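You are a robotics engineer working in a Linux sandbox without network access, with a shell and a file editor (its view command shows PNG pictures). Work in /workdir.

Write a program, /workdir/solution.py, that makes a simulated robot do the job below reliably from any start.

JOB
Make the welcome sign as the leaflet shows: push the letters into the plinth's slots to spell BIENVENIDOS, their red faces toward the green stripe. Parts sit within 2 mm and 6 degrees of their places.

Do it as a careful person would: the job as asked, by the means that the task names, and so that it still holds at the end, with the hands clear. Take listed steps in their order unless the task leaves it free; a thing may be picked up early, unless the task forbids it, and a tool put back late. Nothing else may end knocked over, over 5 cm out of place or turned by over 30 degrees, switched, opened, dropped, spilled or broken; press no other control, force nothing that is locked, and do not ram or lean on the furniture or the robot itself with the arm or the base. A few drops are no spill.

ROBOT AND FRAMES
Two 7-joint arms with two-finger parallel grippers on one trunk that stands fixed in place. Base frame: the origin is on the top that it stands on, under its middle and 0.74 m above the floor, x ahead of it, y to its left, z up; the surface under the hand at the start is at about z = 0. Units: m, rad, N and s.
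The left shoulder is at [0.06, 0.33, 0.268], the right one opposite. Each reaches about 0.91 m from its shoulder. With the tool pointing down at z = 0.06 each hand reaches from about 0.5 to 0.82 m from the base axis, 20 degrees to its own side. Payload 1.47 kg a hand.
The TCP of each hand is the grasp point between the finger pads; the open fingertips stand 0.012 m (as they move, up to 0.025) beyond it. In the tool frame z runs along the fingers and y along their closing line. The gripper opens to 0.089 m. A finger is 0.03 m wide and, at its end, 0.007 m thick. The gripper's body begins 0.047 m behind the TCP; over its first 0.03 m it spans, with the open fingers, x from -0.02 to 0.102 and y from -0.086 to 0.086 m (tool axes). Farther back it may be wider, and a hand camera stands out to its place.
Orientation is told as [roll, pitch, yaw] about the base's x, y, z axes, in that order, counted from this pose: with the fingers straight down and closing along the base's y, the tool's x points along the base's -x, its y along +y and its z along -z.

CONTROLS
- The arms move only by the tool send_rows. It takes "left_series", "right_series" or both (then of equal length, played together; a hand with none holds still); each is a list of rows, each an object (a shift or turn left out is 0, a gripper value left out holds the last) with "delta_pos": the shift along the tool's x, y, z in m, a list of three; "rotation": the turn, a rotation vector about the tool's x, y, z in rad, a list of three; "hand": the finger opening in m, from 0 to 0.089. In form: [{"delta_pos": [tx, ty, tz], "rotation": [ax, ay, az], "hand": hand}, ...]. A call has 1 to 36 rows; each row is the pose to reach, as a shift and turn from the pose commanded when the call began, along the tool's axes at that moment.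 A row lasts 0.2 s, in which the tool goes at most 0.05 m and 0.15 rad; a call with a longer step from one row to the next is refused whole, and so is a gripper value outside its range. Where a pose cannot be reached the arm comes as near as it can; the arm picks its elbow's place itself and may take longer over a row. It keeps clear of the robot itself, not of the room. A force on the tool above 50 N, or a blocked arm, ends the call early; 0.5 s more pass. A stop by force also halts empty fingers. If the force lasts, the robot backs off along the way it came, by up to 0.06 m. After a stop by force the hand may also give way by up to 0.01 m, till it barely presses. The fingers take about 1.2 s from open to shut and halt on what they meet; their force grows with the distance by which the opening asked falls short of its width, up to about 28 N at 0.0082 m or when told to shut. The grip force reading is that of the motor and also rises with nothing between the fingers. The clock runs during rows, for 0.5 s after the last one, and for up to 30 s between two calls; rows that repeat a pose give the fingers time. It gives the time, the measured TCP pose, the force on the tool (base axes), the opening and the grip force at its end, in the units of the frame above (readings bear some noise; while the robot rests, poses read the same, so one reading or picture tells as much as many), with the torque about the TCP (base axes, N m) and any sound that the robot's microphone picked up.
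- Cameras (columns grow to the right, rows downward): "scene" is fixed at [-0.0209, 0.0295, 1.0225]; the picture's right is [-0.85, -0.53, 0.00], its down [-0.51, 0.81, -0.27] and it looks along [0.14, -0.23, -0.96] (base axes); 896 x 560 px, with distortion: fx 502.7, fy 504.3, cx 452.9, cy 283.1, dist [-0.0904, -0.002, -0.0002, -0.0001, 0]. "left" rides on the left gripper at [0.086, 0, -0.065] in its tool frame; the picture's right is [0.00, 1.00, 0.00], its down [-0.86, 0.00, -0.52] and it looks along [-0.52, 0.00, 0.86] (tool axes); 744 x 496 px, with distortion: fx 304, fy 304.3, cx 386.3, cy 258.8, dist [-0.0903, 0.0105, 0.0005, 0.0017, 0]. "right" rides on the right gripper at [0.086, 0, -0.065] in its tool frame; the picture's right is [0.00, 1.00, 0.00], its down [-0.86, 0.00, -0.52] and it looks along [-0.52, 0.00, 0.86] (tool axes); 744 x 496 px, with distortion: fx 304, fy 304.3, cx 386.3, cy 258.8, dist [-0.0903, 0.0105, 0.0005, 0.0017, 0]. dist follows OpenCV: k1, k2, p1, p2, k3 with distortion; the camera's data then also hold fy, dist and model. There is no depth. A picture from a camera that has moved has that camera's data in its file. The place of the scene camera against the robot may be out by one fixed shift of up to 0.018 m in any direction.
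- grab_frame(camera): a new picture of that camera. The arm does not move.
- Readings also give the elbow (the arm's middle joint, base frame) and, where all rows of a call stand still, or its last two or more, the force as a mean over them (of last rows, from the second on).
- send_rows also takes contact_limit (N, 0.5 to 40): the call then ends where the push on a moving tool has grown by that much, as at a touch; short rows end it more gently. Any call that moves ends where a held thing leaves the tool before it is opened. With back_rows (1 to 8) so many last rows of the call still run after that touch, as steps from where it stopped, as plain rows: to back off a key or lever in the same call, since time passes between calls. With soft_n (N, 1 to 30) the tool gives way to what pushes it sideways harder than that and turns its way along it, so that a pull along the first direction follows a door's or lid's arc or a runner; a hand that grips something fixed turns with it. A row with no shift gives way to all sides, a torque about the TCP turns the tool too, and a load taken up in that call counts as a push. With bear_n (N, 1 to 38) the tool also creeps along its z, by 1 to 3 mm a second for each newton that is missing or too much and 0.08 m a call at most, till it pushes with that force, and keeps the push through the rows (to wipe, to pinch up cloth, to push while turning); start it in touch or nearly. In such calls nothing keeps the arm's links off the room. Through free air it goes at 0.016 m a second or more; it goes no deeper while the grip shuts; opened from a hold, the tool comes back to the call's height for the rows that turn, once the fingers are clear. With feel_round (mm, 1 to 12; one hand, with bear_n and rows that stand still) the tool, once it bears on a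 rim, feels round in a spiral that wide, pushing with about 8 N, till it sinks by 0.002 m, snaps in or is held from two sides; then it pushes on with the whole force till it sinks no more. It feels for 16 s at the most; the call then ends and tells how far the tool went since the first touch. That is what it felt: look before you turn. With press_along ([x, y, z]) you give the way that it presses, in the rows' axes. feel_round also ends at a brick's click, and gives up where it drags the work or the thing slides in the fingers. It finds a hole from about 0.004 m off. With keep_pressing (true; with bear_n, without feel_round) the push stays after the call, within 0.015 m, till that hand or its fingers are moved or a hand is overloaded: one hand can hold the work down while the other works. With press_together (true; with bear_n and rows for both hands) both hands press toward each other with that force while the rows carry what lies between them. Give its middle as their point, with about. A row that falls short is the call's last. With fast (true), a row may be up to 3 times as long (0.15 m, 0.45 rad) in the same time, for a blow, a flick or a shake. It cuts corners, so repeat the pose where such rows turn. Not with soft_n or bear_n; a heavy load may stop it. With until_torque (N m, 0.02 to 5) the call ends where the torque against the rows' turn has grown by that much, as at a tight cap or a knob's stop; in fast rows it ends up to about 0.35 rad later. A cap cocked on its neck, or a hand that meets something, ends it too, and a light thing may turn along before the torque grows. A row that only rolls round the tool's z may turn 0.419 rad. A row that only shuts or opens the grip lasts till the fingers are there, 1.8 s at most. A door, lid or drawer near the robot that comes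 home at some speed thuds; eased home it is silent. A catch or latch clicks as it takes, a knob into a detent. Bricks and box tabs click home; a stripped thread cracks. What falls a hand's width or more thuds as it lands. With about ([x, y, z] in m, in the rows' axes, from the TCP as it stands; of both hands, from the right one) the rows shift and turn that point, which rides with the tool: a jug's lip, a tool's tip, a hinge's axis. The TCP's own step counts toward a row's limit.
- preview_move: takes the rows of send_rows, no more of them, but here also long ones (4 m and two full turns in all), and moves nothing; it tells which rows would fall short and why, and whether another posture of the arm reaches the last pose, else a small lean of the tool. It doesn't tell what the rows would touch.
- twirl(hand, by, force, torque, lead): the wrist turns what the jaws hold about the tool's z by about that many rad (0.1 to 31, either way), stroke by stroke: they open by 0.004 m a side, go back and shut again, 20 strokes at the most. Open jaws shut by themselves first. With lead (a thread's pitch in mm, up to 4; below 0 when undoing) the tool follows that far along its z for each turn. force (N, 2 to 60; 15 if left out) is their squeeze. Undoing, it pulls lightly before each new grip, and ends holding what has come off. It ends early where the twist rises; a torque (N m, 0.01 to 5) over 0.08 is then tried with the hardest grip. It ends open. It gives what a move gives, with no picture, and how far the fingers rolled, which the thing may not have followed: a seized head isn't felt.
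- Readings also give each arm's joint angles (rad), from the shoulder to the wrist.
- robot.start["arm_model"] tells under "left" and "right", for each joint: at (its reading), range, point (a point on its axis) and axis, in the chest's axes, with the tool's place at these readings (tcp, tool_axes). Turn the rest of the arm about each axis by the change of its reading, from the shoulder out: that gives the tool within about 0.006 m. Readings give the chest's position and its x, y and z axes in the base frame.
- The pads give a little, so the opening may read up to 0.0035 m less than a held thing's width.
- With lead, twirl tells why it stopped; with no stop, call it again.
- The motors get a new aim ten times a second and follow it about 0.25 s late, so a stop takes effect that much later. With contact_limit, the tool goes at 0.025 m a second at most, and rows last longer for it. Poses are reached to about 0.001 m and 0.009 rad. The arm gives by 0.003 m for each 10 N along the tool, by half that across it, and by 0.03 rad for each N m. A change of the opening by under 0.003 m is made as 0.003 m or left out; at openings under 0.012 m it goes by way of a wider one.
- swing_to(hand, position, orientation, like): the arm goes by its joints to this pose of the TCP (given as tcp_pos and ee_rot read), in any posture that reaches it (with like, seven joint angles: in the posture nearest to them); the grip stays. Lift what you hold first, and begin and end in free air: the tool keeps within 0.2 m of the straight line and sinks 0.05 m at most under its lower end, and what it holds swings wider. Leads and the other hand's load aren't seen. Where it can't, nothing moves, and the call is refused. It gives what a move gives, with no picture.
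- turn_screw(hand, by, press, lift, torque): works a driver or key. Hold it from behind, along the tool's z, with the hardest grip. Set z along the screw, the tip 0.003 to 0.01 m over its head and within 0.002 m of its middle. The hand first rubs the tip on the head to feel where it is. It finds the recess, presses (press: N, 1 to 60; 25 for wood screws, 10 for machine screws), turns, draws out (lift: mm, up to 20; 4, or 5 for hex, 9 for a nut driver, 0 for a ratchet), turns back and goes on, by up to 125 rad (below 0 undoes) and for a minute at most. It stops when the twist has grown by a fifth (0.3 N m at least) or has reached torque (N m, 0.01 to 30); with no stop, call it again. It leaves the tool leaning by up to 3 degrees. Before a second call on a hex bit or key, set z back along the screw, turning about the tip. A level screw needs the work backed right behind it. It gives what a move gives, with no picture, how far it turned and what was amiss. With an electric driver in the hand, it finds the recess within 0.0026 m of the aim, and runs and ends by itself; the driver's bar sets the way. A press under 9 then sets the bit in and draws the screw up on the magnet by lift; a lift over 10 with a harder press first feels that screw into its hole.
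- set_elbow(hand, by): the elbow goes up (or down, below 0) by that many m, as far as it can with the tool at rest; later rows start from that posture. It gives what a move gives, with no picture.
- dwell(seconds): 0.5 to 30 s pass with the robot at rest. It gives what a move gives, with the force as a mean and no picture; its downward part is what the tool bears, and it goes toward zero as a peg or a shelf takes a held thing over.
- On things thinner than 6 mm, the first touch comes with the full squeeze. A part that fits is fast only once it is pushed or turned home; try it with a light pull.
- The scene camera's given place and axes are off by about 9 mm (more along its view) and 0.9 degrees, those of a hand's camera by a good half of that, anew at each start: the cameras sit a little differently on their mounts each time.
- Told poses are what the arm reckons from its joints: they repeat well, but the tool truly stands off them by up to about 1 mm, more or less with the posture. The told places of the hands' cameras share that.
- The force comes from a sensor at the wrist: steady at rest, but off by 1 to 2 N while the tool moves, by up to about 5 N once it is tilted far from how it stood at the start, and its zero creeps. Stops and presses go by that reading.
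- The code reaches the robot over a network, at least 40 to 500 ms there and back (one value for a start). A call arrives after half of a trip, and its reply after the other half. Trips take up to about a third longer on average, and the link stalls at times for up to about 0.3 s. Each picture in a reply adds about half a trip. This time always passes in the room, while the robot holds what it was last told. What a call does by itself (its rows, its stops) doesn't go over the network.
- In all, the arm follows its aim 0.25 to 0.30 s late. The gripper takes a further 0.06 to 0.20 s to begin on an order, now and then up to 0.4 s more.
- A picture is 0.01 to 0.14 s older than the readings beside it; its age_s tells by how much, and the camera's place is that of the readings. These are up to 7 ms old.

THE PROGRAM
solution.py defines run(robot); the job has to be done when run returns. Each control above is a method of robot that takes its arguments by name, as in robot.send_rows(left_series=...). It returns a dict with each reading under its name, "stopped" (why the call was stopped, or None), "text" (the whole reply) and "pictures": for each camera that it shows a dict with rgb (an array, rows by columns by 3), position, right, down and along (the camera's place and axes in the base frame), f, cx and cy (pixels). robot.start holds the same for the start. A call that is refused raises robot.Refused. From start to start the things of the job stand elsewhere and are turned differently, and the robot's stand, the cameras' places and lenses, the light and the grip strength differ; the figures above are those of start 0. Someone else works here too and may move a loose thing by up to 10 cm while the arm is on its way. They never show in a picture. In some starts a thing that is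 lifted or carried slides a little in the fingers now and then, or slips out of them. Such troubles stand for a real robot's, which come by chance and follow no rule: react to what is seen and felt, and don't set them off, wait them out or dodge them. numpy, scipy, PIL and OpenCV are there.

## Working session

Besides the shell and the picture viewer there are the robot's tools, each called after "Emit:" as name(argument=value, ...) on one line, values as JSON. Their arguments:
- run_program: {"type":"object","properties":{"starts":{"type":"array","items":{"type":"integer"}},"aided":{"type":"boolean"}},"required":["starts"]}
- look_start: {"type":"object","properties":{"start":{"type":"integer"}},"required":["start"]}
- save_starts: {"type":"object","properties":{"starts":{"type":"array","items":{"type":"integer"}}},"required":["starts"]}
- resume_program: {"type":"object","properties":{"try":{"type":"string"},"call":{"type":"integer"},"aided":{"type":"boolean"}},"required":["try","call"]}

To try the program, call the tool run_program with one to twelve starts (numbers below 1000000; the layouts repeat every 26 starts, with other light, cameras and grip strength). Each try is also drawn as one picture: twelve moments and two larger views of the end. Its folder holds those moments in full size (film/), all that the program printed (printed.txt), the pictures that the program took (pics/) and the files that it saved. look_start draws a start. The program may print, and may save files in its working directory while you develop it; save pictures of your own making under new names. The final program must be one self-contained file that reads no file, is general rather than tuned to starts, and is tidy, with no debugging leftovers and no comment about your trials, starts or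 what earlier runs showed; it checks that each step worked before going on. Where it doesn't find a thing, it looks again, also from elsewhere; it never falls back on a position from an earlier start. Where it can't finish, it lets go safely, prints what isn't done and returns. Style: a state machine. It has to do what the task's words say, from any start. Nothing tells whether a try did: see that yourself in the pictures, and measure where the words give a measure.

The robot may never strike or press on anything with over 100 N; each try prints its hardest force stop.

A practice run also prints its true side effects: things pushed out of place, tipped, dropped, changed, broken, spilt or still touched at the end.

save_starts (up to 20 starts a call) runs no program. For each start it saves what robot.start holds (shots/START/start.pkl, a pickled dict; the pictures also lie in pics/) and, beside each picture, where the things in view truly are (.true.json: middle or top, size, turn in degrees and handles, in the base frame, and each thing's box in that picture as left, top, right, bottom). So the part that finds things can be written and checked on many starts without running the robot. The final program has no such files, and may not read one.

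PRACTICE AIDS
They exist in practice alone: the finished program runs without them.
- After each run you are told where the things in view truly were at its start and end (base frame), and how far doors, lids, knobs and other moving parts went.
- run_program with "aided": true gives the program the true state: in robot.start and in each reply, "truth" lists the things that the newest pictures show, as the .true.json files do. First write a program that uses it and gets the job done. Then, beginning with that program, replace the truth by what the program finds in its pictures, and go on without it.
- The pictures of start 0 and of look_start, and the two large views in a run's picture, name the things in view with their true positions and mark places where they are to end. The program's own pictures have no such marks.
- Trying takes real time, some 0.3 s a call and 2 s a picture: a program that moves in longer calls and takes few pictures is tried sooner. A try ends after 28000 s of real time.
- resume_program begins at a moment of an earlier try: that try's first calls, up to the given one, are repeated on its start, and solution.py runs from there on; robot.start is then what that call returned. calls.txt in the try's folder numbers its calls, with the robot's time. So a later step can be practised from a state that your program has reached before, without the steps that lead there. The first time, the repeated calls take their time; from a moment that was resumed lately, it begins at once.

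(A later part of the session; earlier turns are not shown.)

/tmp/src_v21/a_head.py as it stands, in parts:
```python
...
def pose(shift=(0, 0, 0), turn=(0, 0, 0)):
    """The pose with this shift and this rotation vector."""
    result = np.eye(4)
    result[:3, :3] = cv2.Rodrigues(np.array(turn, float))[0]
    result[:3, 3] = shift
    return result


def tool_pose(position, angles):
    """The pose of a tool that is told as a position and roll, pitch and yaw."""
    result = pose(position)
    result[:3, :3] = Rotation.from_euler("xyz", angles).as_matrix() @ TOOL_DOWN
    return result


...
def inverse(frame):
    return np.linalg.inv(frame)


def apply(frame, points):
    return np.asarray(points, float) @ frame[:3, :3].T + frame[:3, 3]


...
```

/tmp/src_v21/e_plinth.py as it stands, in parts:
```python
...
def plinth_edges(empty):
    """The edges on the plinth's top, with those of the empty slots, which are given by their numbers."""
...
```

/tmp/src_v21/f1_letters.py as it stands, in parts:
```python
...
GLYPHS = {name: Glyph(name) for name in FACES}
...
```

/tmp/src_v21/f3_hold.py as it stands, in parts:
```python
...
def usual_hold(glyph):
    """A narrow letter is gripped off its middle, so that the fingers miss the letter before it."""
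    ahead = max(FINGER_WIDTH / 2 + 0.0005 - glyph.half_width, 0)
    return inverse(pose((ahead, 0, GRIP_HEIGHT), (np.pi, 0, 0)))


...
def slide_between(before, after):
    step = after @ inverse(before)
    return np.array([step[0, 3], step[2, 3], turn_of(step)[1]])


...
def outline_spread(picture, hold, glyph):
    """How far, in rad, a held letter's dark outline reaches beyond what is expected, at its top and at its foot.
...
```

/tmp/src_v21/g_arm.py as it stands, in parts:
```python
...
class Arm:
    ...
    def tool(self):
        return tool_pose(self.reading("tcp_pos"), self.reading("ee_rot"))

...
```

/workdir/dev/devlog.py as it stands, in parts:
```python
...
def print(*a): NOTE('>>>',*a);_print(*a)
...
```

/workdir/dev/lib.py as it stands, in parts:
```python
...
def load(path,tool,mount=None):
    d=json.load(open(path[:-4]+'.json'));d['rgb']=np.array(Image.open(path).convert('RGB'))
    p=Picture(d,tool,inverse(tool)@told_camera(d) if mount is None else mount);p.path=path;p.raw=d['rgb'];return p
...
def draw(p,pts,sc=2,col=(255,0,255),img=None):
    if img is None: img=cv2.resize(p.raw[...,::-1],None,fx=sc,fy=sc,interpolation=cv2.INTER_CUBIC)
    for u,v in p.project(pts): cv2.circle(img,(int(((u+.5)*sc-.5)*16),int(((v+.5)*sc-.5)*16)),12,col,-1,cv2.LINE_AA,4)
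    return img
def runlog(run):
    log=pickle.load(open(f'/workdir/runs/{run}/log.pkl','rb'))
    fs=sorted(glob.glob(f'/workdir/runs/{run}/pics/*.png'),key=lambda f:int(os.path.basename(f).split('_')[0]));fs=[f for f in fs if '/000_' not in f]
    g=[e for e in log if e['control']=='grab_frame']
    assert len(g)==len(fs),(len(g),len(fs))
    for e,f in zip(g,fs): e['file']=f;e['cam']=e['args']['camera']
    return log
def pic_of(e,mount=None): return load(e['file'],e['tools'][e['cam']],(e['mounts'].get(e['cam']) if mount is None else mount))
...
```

```bash
cd /workdir/runs; python3 - <<'E'
import glob,re
for f in sorted(glob.glob('02[0-2]_*/notes.txt')+glob.glob('019_*/notes.txt')):
    if 'start112' in f: continue
    L=open(f).read().split('\n');name='?'
    for i,l in enumerate(L):
        if l.startswith('choose'): name=l.split()[1]
        if l.startswith('== ALIGN'): sp=[];hold=''
        if l.startswith('spread'): sp.append(l[7:])
        if l.startswith('hold'): hold=l[l.rfind('['):]
        if l.startswith('short'):
            s=l; feel=False
            for k in L[i+1:i+7]:
                if 'feel=' in k: feel=True
                if k.startswith('seated'):
                    if float(s.split()[1])>1.5: print(f[:-10],name,sp,hold,s,'FEEL' if feel else '',k)
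                    break
E
cat */notes.txt | grep -c "^short"; cat 02[0-2]_*/notes.txt 019_*/notes.txt| grep -c "^short"; cat /tmp/t53.py
```

```text
019_start24 V ['[[-0.6, 0.4], [-0.6, 0.4]]'] [ 0.2649 -0.1292 -0.2033] short 9.4 [ 0.4848 -0.2624]  seated -0.4 [ 0.3946 -0.1442]
019_start5 N ['[[-0.7, 0.3], [inf, 0.3]]'] [ 0.7511  0.11   -0.171 ] short 9.2 [ 0.4382 -0.1883]  seated -0.3 [ 0.6299 -0.3366]
020_start5 B ['[[inf, inf], [inf, inf]]'] [0.4634 7.1833 0.5828] short 11.4 [ 0.8104 -0.3152] FEEL seated -22.2 [-6.3495 -0.1004]
020_start5 I ['[[-0.9, -0.4], [-0.3, -0.4]]'] [ 0.7758  0.4229 -1.7618] short 14.1 [0.1039 0.4341] FEEL seated 10.2 [3.6464 1.4195]
020_start5 I ['[[1.4, 0.7], [1.6, 0.7]]'] [ 0.3977 -0.8877  0.4012] short 11.2 [-0.1899  0.5036] FEEL seated 9.1 [-2.7971  3.295 ]
020_start5 I ['[[1.0, 1.0], [1.4, 1.1]]'] [-0.0986 -1.8247  2.8847] short 11.0 [0.402  0.2983] FEEL seated 1.2 [-0.3461  2.4432]
021_start5 V ['[-1.4  0.6]', '[-1.5  0.6]'] [ 0.6794  1.5952 -0.4581] short 11.3 [-0.8786 -0.0071] FEEL seated -0.2 [ 2.5467 -0.1869]
022_start104 S ['[ 0.6 -0.4]', '[ 0.6 -0.4]'] [-0.2659 -0.1459  0.2171] short 11.4 [-0.1085  0.9623] FEEL seated 0.2 [-0.2648  0.2588]
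022_start105 B ['[-0.4 -0.2]', '[-0.4 -0.2]'] [ 0.5798  0.6962 -1.0234] short 10.8 [-0.4083  0.7736]  seated -0.4 [ 1.2839 -0.0846]
022_start105 E ['[-5.   2.9]', '[-5.   2.9]'] [ 1.2303  4.581  -0.7247] short 9.8 [0.0443 0.1514]  seated -0.3 [ 1.0599 -0.2516]
022_start105 N ['[-0.8  0.6]', '[-0.8  0.6]'] [ 0.5323 -0.007   0.2101] short 10.7 [-0.0513 -0.5451]  seated 0.6 [ 0.9875 -0.4442]
022_start105 V ['[-0.7  0.6]', '[-0.8  0.6]'] [0.5388 0.5767 0.513 ] short 11.1 [-0.5143  0.2391] FEEL seated -0.5 [1.4396 0.3781]
022_start105 O ['[ 0.1 -0.6]', '[ 0.1 -0.6]'] [ 1.1262 -0.9114 -2.1551] short 11.5 [-0.7882  0.8066] FEEL seated 0.2 [ 0.7122 -0.4892]
022_start110 B ['[-0.3  0.2]', '[-0.3  0.2]'] [ 0.398  -0.0923  0.    ] short 9.8 [ 0.2841 -0.0553]  seated -0.4 [ 0.4573 -0.1713]
022_start110 E ['[-0.3  0.2]', '[-0.3  0.2]'] [ 0.1196  0.6881 -0.3247] short 9.4 [ 0.1443 -0.1576]  seated -0.2 [-0.0499 -0.0307]
022_start110 N ['[-0.1  0. ]', '[-0.1  0. ]'] [ 0.1198  0.3674 -0.114 ] short 9.5 [0.372  0.2295]  seated -0.3 [ 0.4873 -0.1547]
022_start110 V ['[-0.1 -0.2]', '[-8.4 -0.2]'] [  2.4278  10.6992 -11.8094] short 10.5 [0.216  0.5806] FEEL seated 6.1 [-0.4557  2.6738]
022_start110 V ['[1.1 6. ]', '[-1.8  6. ]'] [ 2.8382 11.1392 -2.1475] short 10.5 [-0.0343  0.0609] FEEL seated 4.8 [-8.1882  0.5222]
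022_start110 V ['[1.6 1.4]', '[1.6 1.4]'] [3.8295 7.7613 1.7103] short 9.8 [-0.4356  0.2057] FEEL seated 7.0 [0.0818 1.5724]
022_start110 N ['[-0.1 -0.2]', '[-0.1 -0.2]'] [-0.0398  0.3035 -0.2703] short 11.4 [-0.7761  0.364 ] FEEL seated -0.1 [ 0.9173 -0.0998]
022_start111 N ['[ 0.2 -0.1]', '[-0.6 -0.1]'] [ 0.5588 -0.0001 -0.9903] short 9.6 [0.4048 0.0441]  seated 0.2 [0.5    0.2941]
022_start111 I ['[-0.5 -0.5]', '[-0.5 -0.6]'] [ 0.7439  0.284  -1.6906] short 2.9 [0.4905 0.098 ]  seated 2.8 [0.4096 0.1788]
022_start114 V ['[-0.3  0.1]', '[-0.3  0.1]'] [ 0.5258 -0.078   0.0266] short 9.4 [ 0.7049 -0.0577]  seated -0.0 [ 0.7137 -0.1995]
022_start116 E ['[ 0.2 -0.3]', '[-1.3 -0.3]'] [ 0.2205  1.5496 -2.094 ] short 11.1 [-0.0198  0.4798] FEEL seated 6.9 [-3.4659 -1.5921]
022_start116 E ['[2.7 1.5]', '[-0.   1.5]'] [-0.4943  1.5035  1.5379] short 10.4 [-0.3836  0.0446] FEEL seated 8.0 [-4.5985 -0.8977]
022_start116 E ['[0.5 3.3]', '[0.5 3.3]'] [ 0.4733 -0.4163  7.4843] short 9.9 [-0.5418 -0.1164] FEEL seated 1.2 [-12.6281  -0.1565]
022_start117 N ['[-4.5  1.8]', '[-4.5  1.8]'] [ 2.2807  3.4786 -2.4116] short 9.8 [ 0.5218 -0.3666]  seated -0.2 [ 0.7559 -0.0401]
022_start118 N ['[-2.2  0.5]', '[-2.3  0.5]'] [-0.0512  1.5153 -1.311 ] short 11.1 [-0.7182 -0.6371] FEEL seated -0.1 [ 3.9231 -0.0739]
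254
142
exec(open('/tmp/sl.py').read())
for run in ['020_start5','020_start15','018_start15','018_start18','018_start2','018_start20','018_start4','018_start9']:
    log=runlog(run);out=[]
    for e in log:
        if e['control']!='grab_frame' or e['job'].get('hold') is None: continue
        j=e['job'];p=pic_of(e);g=GLYPHS[j['letter']]
        if not is_usual(j['hold'],g): continue
        tr=[t for t in e['reply'].get('truth',[]) if 'letter' in t['name'] and np.linalg.norm(np.array(t['centre'])-apply(p.tool,(0,0,0.035)))<0.035]
        if not tr: continue
        sp=outline_spread(p,j['hold'],g);h=estimate_hold(j['hold'],g,p.mount[:3,3],sp)
        true=apply(inverse(p.tool),tr[0]['centre']);est=apply(h,LETTER_MIDDLE)
        d=(est-true)*1000;sl=(true-apply(j['hold'],LETTER_MIDDLE))*1000
        out.append((d[0],d[2]))
        if abs(d[[0,2]]).max()>1.6 or abs(sl[2])>6 or not np.isfinite(sp).all(): print(run,e['n'],g.name,'z%.0f'%(p.tool[2,3]*1000),'spread',(sp*125).round(1),'slide',sl[[0,2]].round(1),'err',d[[0,2]].round(1),'rot %.1f'%np.degrees(slide_between(j['hold'],h)[2]),tr[0]['tilt'])
    print(run,len(out),np.median(out,axis=0),np.std(out,axis=0))
```

```bash
cat > /tmp/a8.py <<'E'
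exec(open('/workdir/dev/lib.py').read())
log=[e for e in runlog('022_start116') if 'n' in e]
ims=[]
for n in (124,127,141,144,157,160):
    e=[e for e in log if e['n']==n][0];p=pic_of(e);j=e['job'];g=GLYPHS[j['letter']]
    print(n,(outline_spread(p,j['hold'],g)*125).round(1),(outline_spread(p,usual_hold(g),g)*125).round(1),slide_between(usual_hold(g),j['hold'])*(1000,1000,57))
    im=draw(p,apply(p.tool@j['hold'],g.corners),3)
    im=draw(p,apply(j['plinth'],plinth_edges(j['empty']).points),3,(0,255,0),im)
    im=(255*(im/255.)**0.6).astype(np.uint8)
    ims.append(im[250:1300,950:1350])
cv2.imwrite('/workdir/dev/m1.png',np.hstack(ims))
E
python3 /tmp/a8.py
```

```text
124 [ 0.2 -0.3] [ 0.2 -0.3] [-0.1213 -0.0005  0.1141]
127 [-1.3  0.6] [-1.3  0.5] [-0.1213 -0.0005  0.1141]
141 [2.7 1.5] [1.5 1.2] [ 0.2205  1.5496 -2.094 ]
144 [-0.   2.9] [-1.2  2.6] [ 0.2205  1.5496 -2.094 ]
157 [0.5 3.3] [-0.8  4.4] [-0.4943  1.5035  1.5379]
160 [0.6 3.3] [-0.8  4.5] [-0.4943  1.5035  1.5379]
```

View /workdir/dev/m1.png

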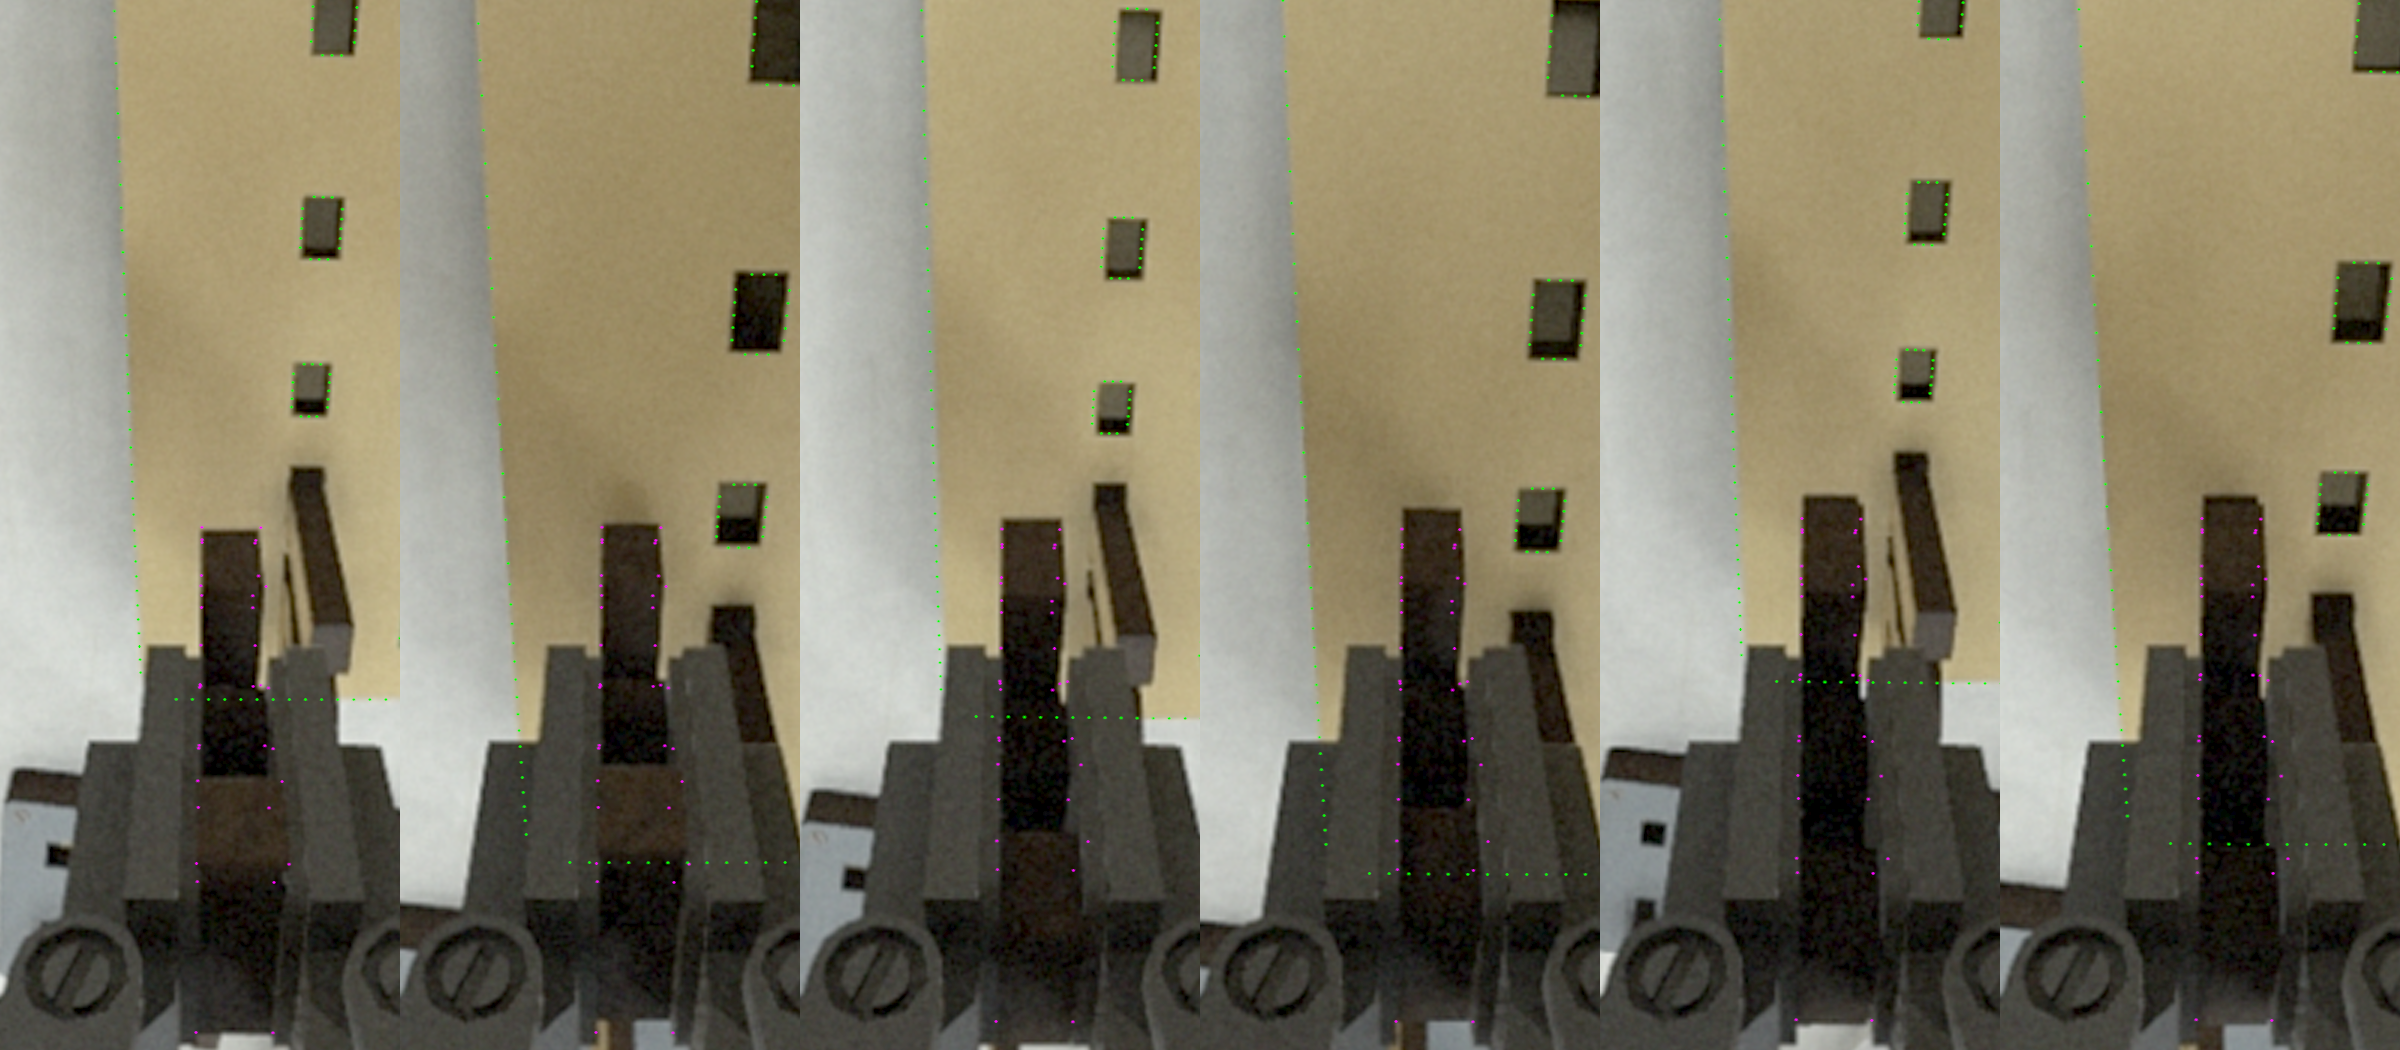

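```bash
cat > /tmp/a9.py <<'E'
exec(open('/workdir/dev/lib.py').read())
rows=[]
for run in ['022_start%d'%s for s in (104,105,107,110,111,114,117,118)]:
    log=[e for e in pickle.load(open(f'/workdir/runs/{run}/log.pkl','rb')) if 'n' in e]
    aim={};res=[]
    for e in log:
        a=e['args']
        if e['control']=='swing_to': aim[a['hand']]=tool_pose(a['position'],a['orientation']);continue
        if e['control']!='send_rows': continue
        h='left' if 'left_series' in a else 'right';last=a[h+'_series'][-1];T=e['tools'][h]
        if h not in aim: continue
        tgt=aim[h]@pose(last.get('delta_pos',(0,0,0)),last.get('rotation',(0,0,0)))
        err=apply(inverse(tgt)@T,(0,0,0.063))*1000
        st=e['reply']['stopped']
        res.append((e,h,err,bool(st),a))
        aim[h]=T if st or 'bear_n' in a else tgt
    for i,(e,h,err,st,a) in enumerate(res):
        if a.get('contact_limit')==3 and st and i+4<len(res) and res[i+3][4].get('contact_limit')==5:
            rows.append([res[i+k][2][:2] for k in (-1,0,1,2,3)]+[[res[i+3][2][2],res[i+3][3]]])
            if len(rows)<45: print(run[-3:],e['n'],h[0],*['%5.1f %5.1f |'%tuple(r) for r in rows[-1]])
R=np.array(rows);print(R[:,:5].mean(0),R[:,:5].std(0))
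for k in (0,1): print(np.corrcoef(R[:,:5,k].T).round(2))
E
python3 /tmp/a9.py
```

```text
104 80 r   0.1   0.2 |   0.0  -0.4 |   0.8   1.1 |   0.7   0.4 |   0.4  -0.1 |  60.7   1.0 |
104 103 r   0.4  -0.0 |   0.4  -0.1 |  -0.0  -0.3 |  -0.3  -0.1 |  -0.5   0.2 |  60.7   1.0 |
104 126 r   0.0  -0.2 |  -0.1  -0.4 |   0.4  -0.3 |  -0.3   0.4 |  -0.2   0.1 |  61.1   1.0 |
104 149 r  -0.2   0.0 |  -0.6   0.1 |   0.5   0.0 |   0.5  -0.8 |   0.2   0.1 |  60.8   1.0 |
104 172 r  -0.5  -0.1 |  -0.7  -0.2 |   0.7   0.3 |   1.3  -0.3 |   0.6   0.3 |  60.6   1.0 |
104 195 r  -0.1  -0.1 |  -0.3  -0.4 |  -0.0   0.3 |   1.2   0.5 |   0.2   0.1 |  60.8   1.0 |
104 220 r   0.1  -0.3 |   0.2  -0.4 |   0.3   0.4 |  -0.1   0.2 |   0.1   0.5 |  61.0   1.0 |
104 243 r   0.1  -0.7 |  -0.2  -0.7 |   0.5   0.0 |   0.4   0.5 |  -0.1   0.1 |  60.9   1.0 |
104 266 r   0.2  -0.6 |   0.0  -0.2 |   0.7   0.1 |   0.0   0.2 |   0.2   0.1 |  60.5   1.0 |
104 297 r  -0.3   0.6 |   0.3   0.3 |  -0.6  -0.0 |  -0.2   0.5 |  -0.6   0.1 |  60.8   1.0 |
104 330 r  -0.1   0.3 |  -0.2   0.3 |   0.2   0.2 |   0.0  -0.9 |  -0.2  -1.0 |  49.6   1.0 |
105 80 r   0.2   0.5 |   0.6   0.6 |  -0.5  -0.8 |  -0.3  -0.7 |  -0.2  -0.8 |  50.2   1.0 |
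105 104 r  -0.7   0.1 |  -0.5   0.1 |   0.4  -0.6 |   0.5  -0.2 |   0.5  -0.2 |  60.8   1.0 |
105 127 r  -0.2  -0.0 |  -0.2   0.0 |   0.3   0.2 |   0.6   0.1 |   0.2  -0.2 |  51.2   1.0 |
105 151 r  -0.1   0.1 |  -0.9  -0.5 |   0.6   0.4 |   0.7   0.2 |  -0.1   0.5 |  50.3   1.0 |
105 174 r  -0.3  -0.6 |   0.1  -0.4 |  -0.3   0.4 |  -0.1   0.4 |  -0.6  -0.2 |  49.9   1.0 |
105 199 r  -0.3  -0.5 |  -0.5  -0.7 |   0.6   1.3 |   1.3   0.0 |   0.3   0.3 |  60.6   1.0 |
105 223 r  -0.4  -0.6 |  -0.4  -0.7 |  -0.0   0.5 |  -0.1  -0.1 |   0.9   0.2 |  60.8   1.0 |
105 246 r   0.1  -0.1 |  -0.1  -0.4 |   0.2  -0.3 |   0.1   0.1 |  -0.1  -0.2 |  60.8   1.0 |
105 269 r  -0.1  -0.4 |  -0.2  -0.5 |   0.2   0.5 |   0.4   1.0 |   0.6  -0.2 |  60.5   1.0 |
105 300 l   0.1   0.4 |   0.6   0.6 |  -0.9  -0.4 |  -0.8  -0.6 |  -0.3  -0.8 |  49.4   1.0 |
105 333 r  -0.1  -0.8 |   0.1  -0.8 |  -0.1   0.2 |  -0.5   0.5 |   0.2   0.5 |  61.1   1.0 |
107 83 r  -0.5   0.2 |  -0.4  -0.0 |   0.4  -0.0 |  -0.1   0.1 |   0.3   0.4 |  61.1   1.0 |
107 106 r  -0.0   0.2 |  -0.2   0.8 |  -0.2  -0.9 |   0.6   0.1 |  -0.0   0.3 |  60.8   1.0 |
107 129 r   0.3   0.4 |   0.2   0.2 |  -0.1  -0.2 |   0.6   0.2 |  -0.0   0.0 |  60.7   1.0 |
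107 152 r   0.8   0.2 |   0.6  -0.1 |  -0.4   0.2 |  -0.5   0.6 |   0.4   0.5 |  60.9   1.0 |
107 181 r   0.7  -0.2 |   0.8  -0.2 |  -0.4   0.0 |   0.2  -0.3 |   0.7  -0.1 |  60.8   1.0 |
107 206 r  -0.2   0.4 |   0.2   0.1 |  -0.2  -0.1 |  -0.6   0.1 |   0.4  -0.6 |  61.0   1.0 |
107 233 r  -0.0   0.1 |   0.4   0.5 |   0.1  -1.2 |   0.0  -0.1 |   0.6   0.0 |  60.8   1.0 |
107 259 r   0.4  -0.2 |   0.2   0.0 |   0.7  -0.0 |   0.3   0.3 |   0.3   0.3 |  60.8   1.0 |
107 286 r   0.8   0.5 |   0.1  -0.2 |   0.0  -0.4 |  -0.1   0.9 |   0.2   0.3 |  60.8   1.0 |
107 319 l   0.3   0.3 |   0.1   0.2 |   0.5   0.1 |   0.5  -0.3 |   0.7   0.1 |  60.9   1.0 |
107 353 r   0.2   0.4 |   0.4  -0.1 |   0.0   0.0 |  -0.7   0.7 |   0.4   0.5 |  60.9   1.0 |
110 84 r   0.5  -0.0 |  -0.2  -0.4 |   0.2   0.9 |  -0.2   0.2 |   0.3   0.1 |  51.2   1.0 |
110 107 r  -0.2   0.1 |   0.1   0.1 |   0.2  -0.3 |   0.1  -0.1 |   0.1  -0.2 |  61.0   1.0 |
110 130 r   0.3  -0.0 |   0.2   0.0 |   0.2  -0.1 |   0.1  -0.6 |   0.2   0.2 |  51.6   1.0 |
110 153 r  -0.1   0.1 |  -0.3  -0.1 |   0.4   0.4 |   0.5  -0.3 |   0.4  -0.2 |  51.5   1.0 |
110 176 r  -0.2   0.4 |   0.1   0.1 |   0.4  -0.5 |   0.7  -0.2 |   2.8  -0.6 |  50.7   1.0 |
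110 193 r  -0.4   0.1 |   0.5  -0.5 |   0.2   0.3 |   1.0  -0.2 |   0.4  -0.1 |  50.5   1.0 |
110 210 r  -0.3  -0.1 |  -0.2  -0.4 |  -0.0   0.1 |   0.5  -0.5 |  -0.8  -0.2 |  51.2   1.0 |
110 327 l   0.2   0.7 |   0.4  -0.2 |  -1.1   0.4 |  -0.3  -0.7 |   0.3  -0.2 |  61.2   1.0 |
110 361 r   0.1   0.0 |   0.1  -0.5 |   0.1   0.5 |   0.5   0.2 |   0.2   0.0 |  60.9   1.0 |
110 388 r   0.2  -0.2 |   0.6  -0.2 |  -0.3  -0.5 |  -0.1  -0.3 |  -0.7  -0.4 |  49.6   1.0 |
110 413 r   0.5  -0.4 |   0.1  -0.3 |   0.7  -0.5 |   0.1   0.1 |   0.3  -0.0 |  61.0   1.0 |
[[-0.0324 -0.0279]
 [ 0.0024 -0.111 ]
 [ 0.0795  0.0227]
 [ 0.137   0.0037]
 [ 0.2986  0.0127]] [[0.356  0.3263]
 [0.3596 0.3519]
 [0.4833 0.5211]
 [0.5067 0.4595]
 [0.4341 0.2972]]
[[ 1.    0.6  -0.25 -0.26 -0.14]
 [ 0.6   1.   -0.57 -0.54 -0.17]
 [-0.25 -0.57  1.    0.65  0.24]
 [-0.26 -0.54  0.65  1.    0.26]
 [-0.14 -0.17  0.24  0.26  1.  ]]
[[ 1.    0.55 -0.26 -0.06 -0.19]
 [ 0.55  1.   -0.7  -0.44 -0.47]
 [-0.26 -0.7   1.    0.41  0.34]
 [-0.06 -0.44  0.41  1.    0.47]
 [-0.19 -0.47  0.34  0.47  1.  ]]
```

```bash
cd /workdir/runs; python3 - <<'E'
import glob,re,numpy as np,collections
D=collections.defaultdict(list);H=[]
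num=lambda s:[float(x) for x in re.findall(r'-?\d+\.?\d*(?:e-?\d+)?',s)]
for f in sorted(glob.glob('022_*/notes.txt')+glob.glob('021_*/notes.txt')):
    if 'start112' in f: continue
    L=open(f).read().split('\n');name='?'
    for i,l in enumerate(L):
        if l.startswith('choose'): name=l.split()[1];fresh=True
        if l.startswith('>>>'): fresh=False
        if l.startswith('spread'): sp=num(l)
        if l.startswith('hold'): hold=num(l)[3:]
        if l.startswith('seated') and fresh and abs(num(l)[0])<1.2: D[name].append(num(l)+hold+(sp if len(sp)==2 else [0,0]))
np.set_printoptions(precision=2,suppress=True,linewidth=200)
for k,v in D.items():
    v=np.array(v);print(k,len(v),'seated z,x,y | hold x,z,rot | spread',np.median(v,0),'sd',v[:,:3].std(0))
A=np.vstack(list(D.values()));print(np.percentile(A,[5,25,50,75,95],axis=0))
print(np.corrcoef(A.T).round(2))
E
```

```text
B 11 seated z,x,y | hold x,z,rot | spread [-0.2   0.36 -0.06  0.4   0.15 -0.38 -0.4   0.1 ] sd [0.23 0.35 0.24]
I 18 seated z,x,y | hold x,z,rot | spread [ 0.1   0.18  0.01  0.71 -0.05 -1.3  -0.25 -0.5 ] sd [0.15 0.46 0.24]
E 18 seated z,x,y | hold x,z,rot | spread [ 0.05  0.19 -0.02  0.86  0.22 -0.84 -0.6   0.2 ] sd [0.23 0.32 0.15]
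N 18 seated z,x,y | hold x,z,rot | spread [-0.05  0.65 -0.07  0.47  0.11 -0.48 -0.25 -0.1 ] sd [0.24 0.8  0.22]
D 9 seated z,x,y | hold x,z,rot | spread [-0.1   0.36  0.05  0.85  0.02 -1.05 -0.5   0.  ] sd [0.32 0.29 0.21]
O 8 seated z,x,y | hold x,z,rot | spread [ 0.15  0.27 -0.12  1.04  0.08 -1.62  0.05 -0.55] sd [0.25 0.48 0.24]
V 7 seated z,x,y | hold x,z,rot | spread [-0.1   0.65 -0.04  0.42  0.14 -0.28 -0.3   0.1 ] sd [0.22 0.42 0.23]
S 7 seated z,x,y | hold x,z,rot | spread [ 0.1   0.3   0.13  0.18 -0.07 -0.24 -0.2   0.2 ] sd [0.16 0.31 0.24]
[[-0.4  -0.27 -0.45 -0.21 -0.37 -2.07 -4.35 -0.7 ]
 [-0.2   0.11 -0.18  0.14 -0.1  -1.32 -0.8  -0.4 ]
 [ 0.    0.36 -0.03  0.53  0.12 -0.82 -0.4  -0.1 ]
 [ 0.2   0.61  0.14  1.01  0.38 -0.28 -0.1   0.2 ]
 [ 0.4   1.07  0.31  1.74  3.61  0.21  0.23  2.05]]
[[ 1.   -0.24 -0.05  0.34 -0.08 -0.39  0.02 -0.11]
 [-0.24  1.   -0.01  0.04  0.1   0.05 -0.16  0.15]
 [-0.05 -0.01  1.    0.06 -0.04 -0.07  0.05 -0.1 ]
 [ 0.34  0.04  0.06  1.    0.24 -0.47 -0.36  0.26]
 [-0.08  0.1  -0.04  0.24  1.    0.06 -0.96  0.89]
 [-0.39  0.05 -0.07 -0.47  0.06  1.   -0.    0.33]
 [ 0.02 -0.16  0.05 -0.36 -0.96 -0.    1.   -0.93]
 [-0.11  0.15 -0.1   0.26  0.89  0.33 -0.93  1.  ]]
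```

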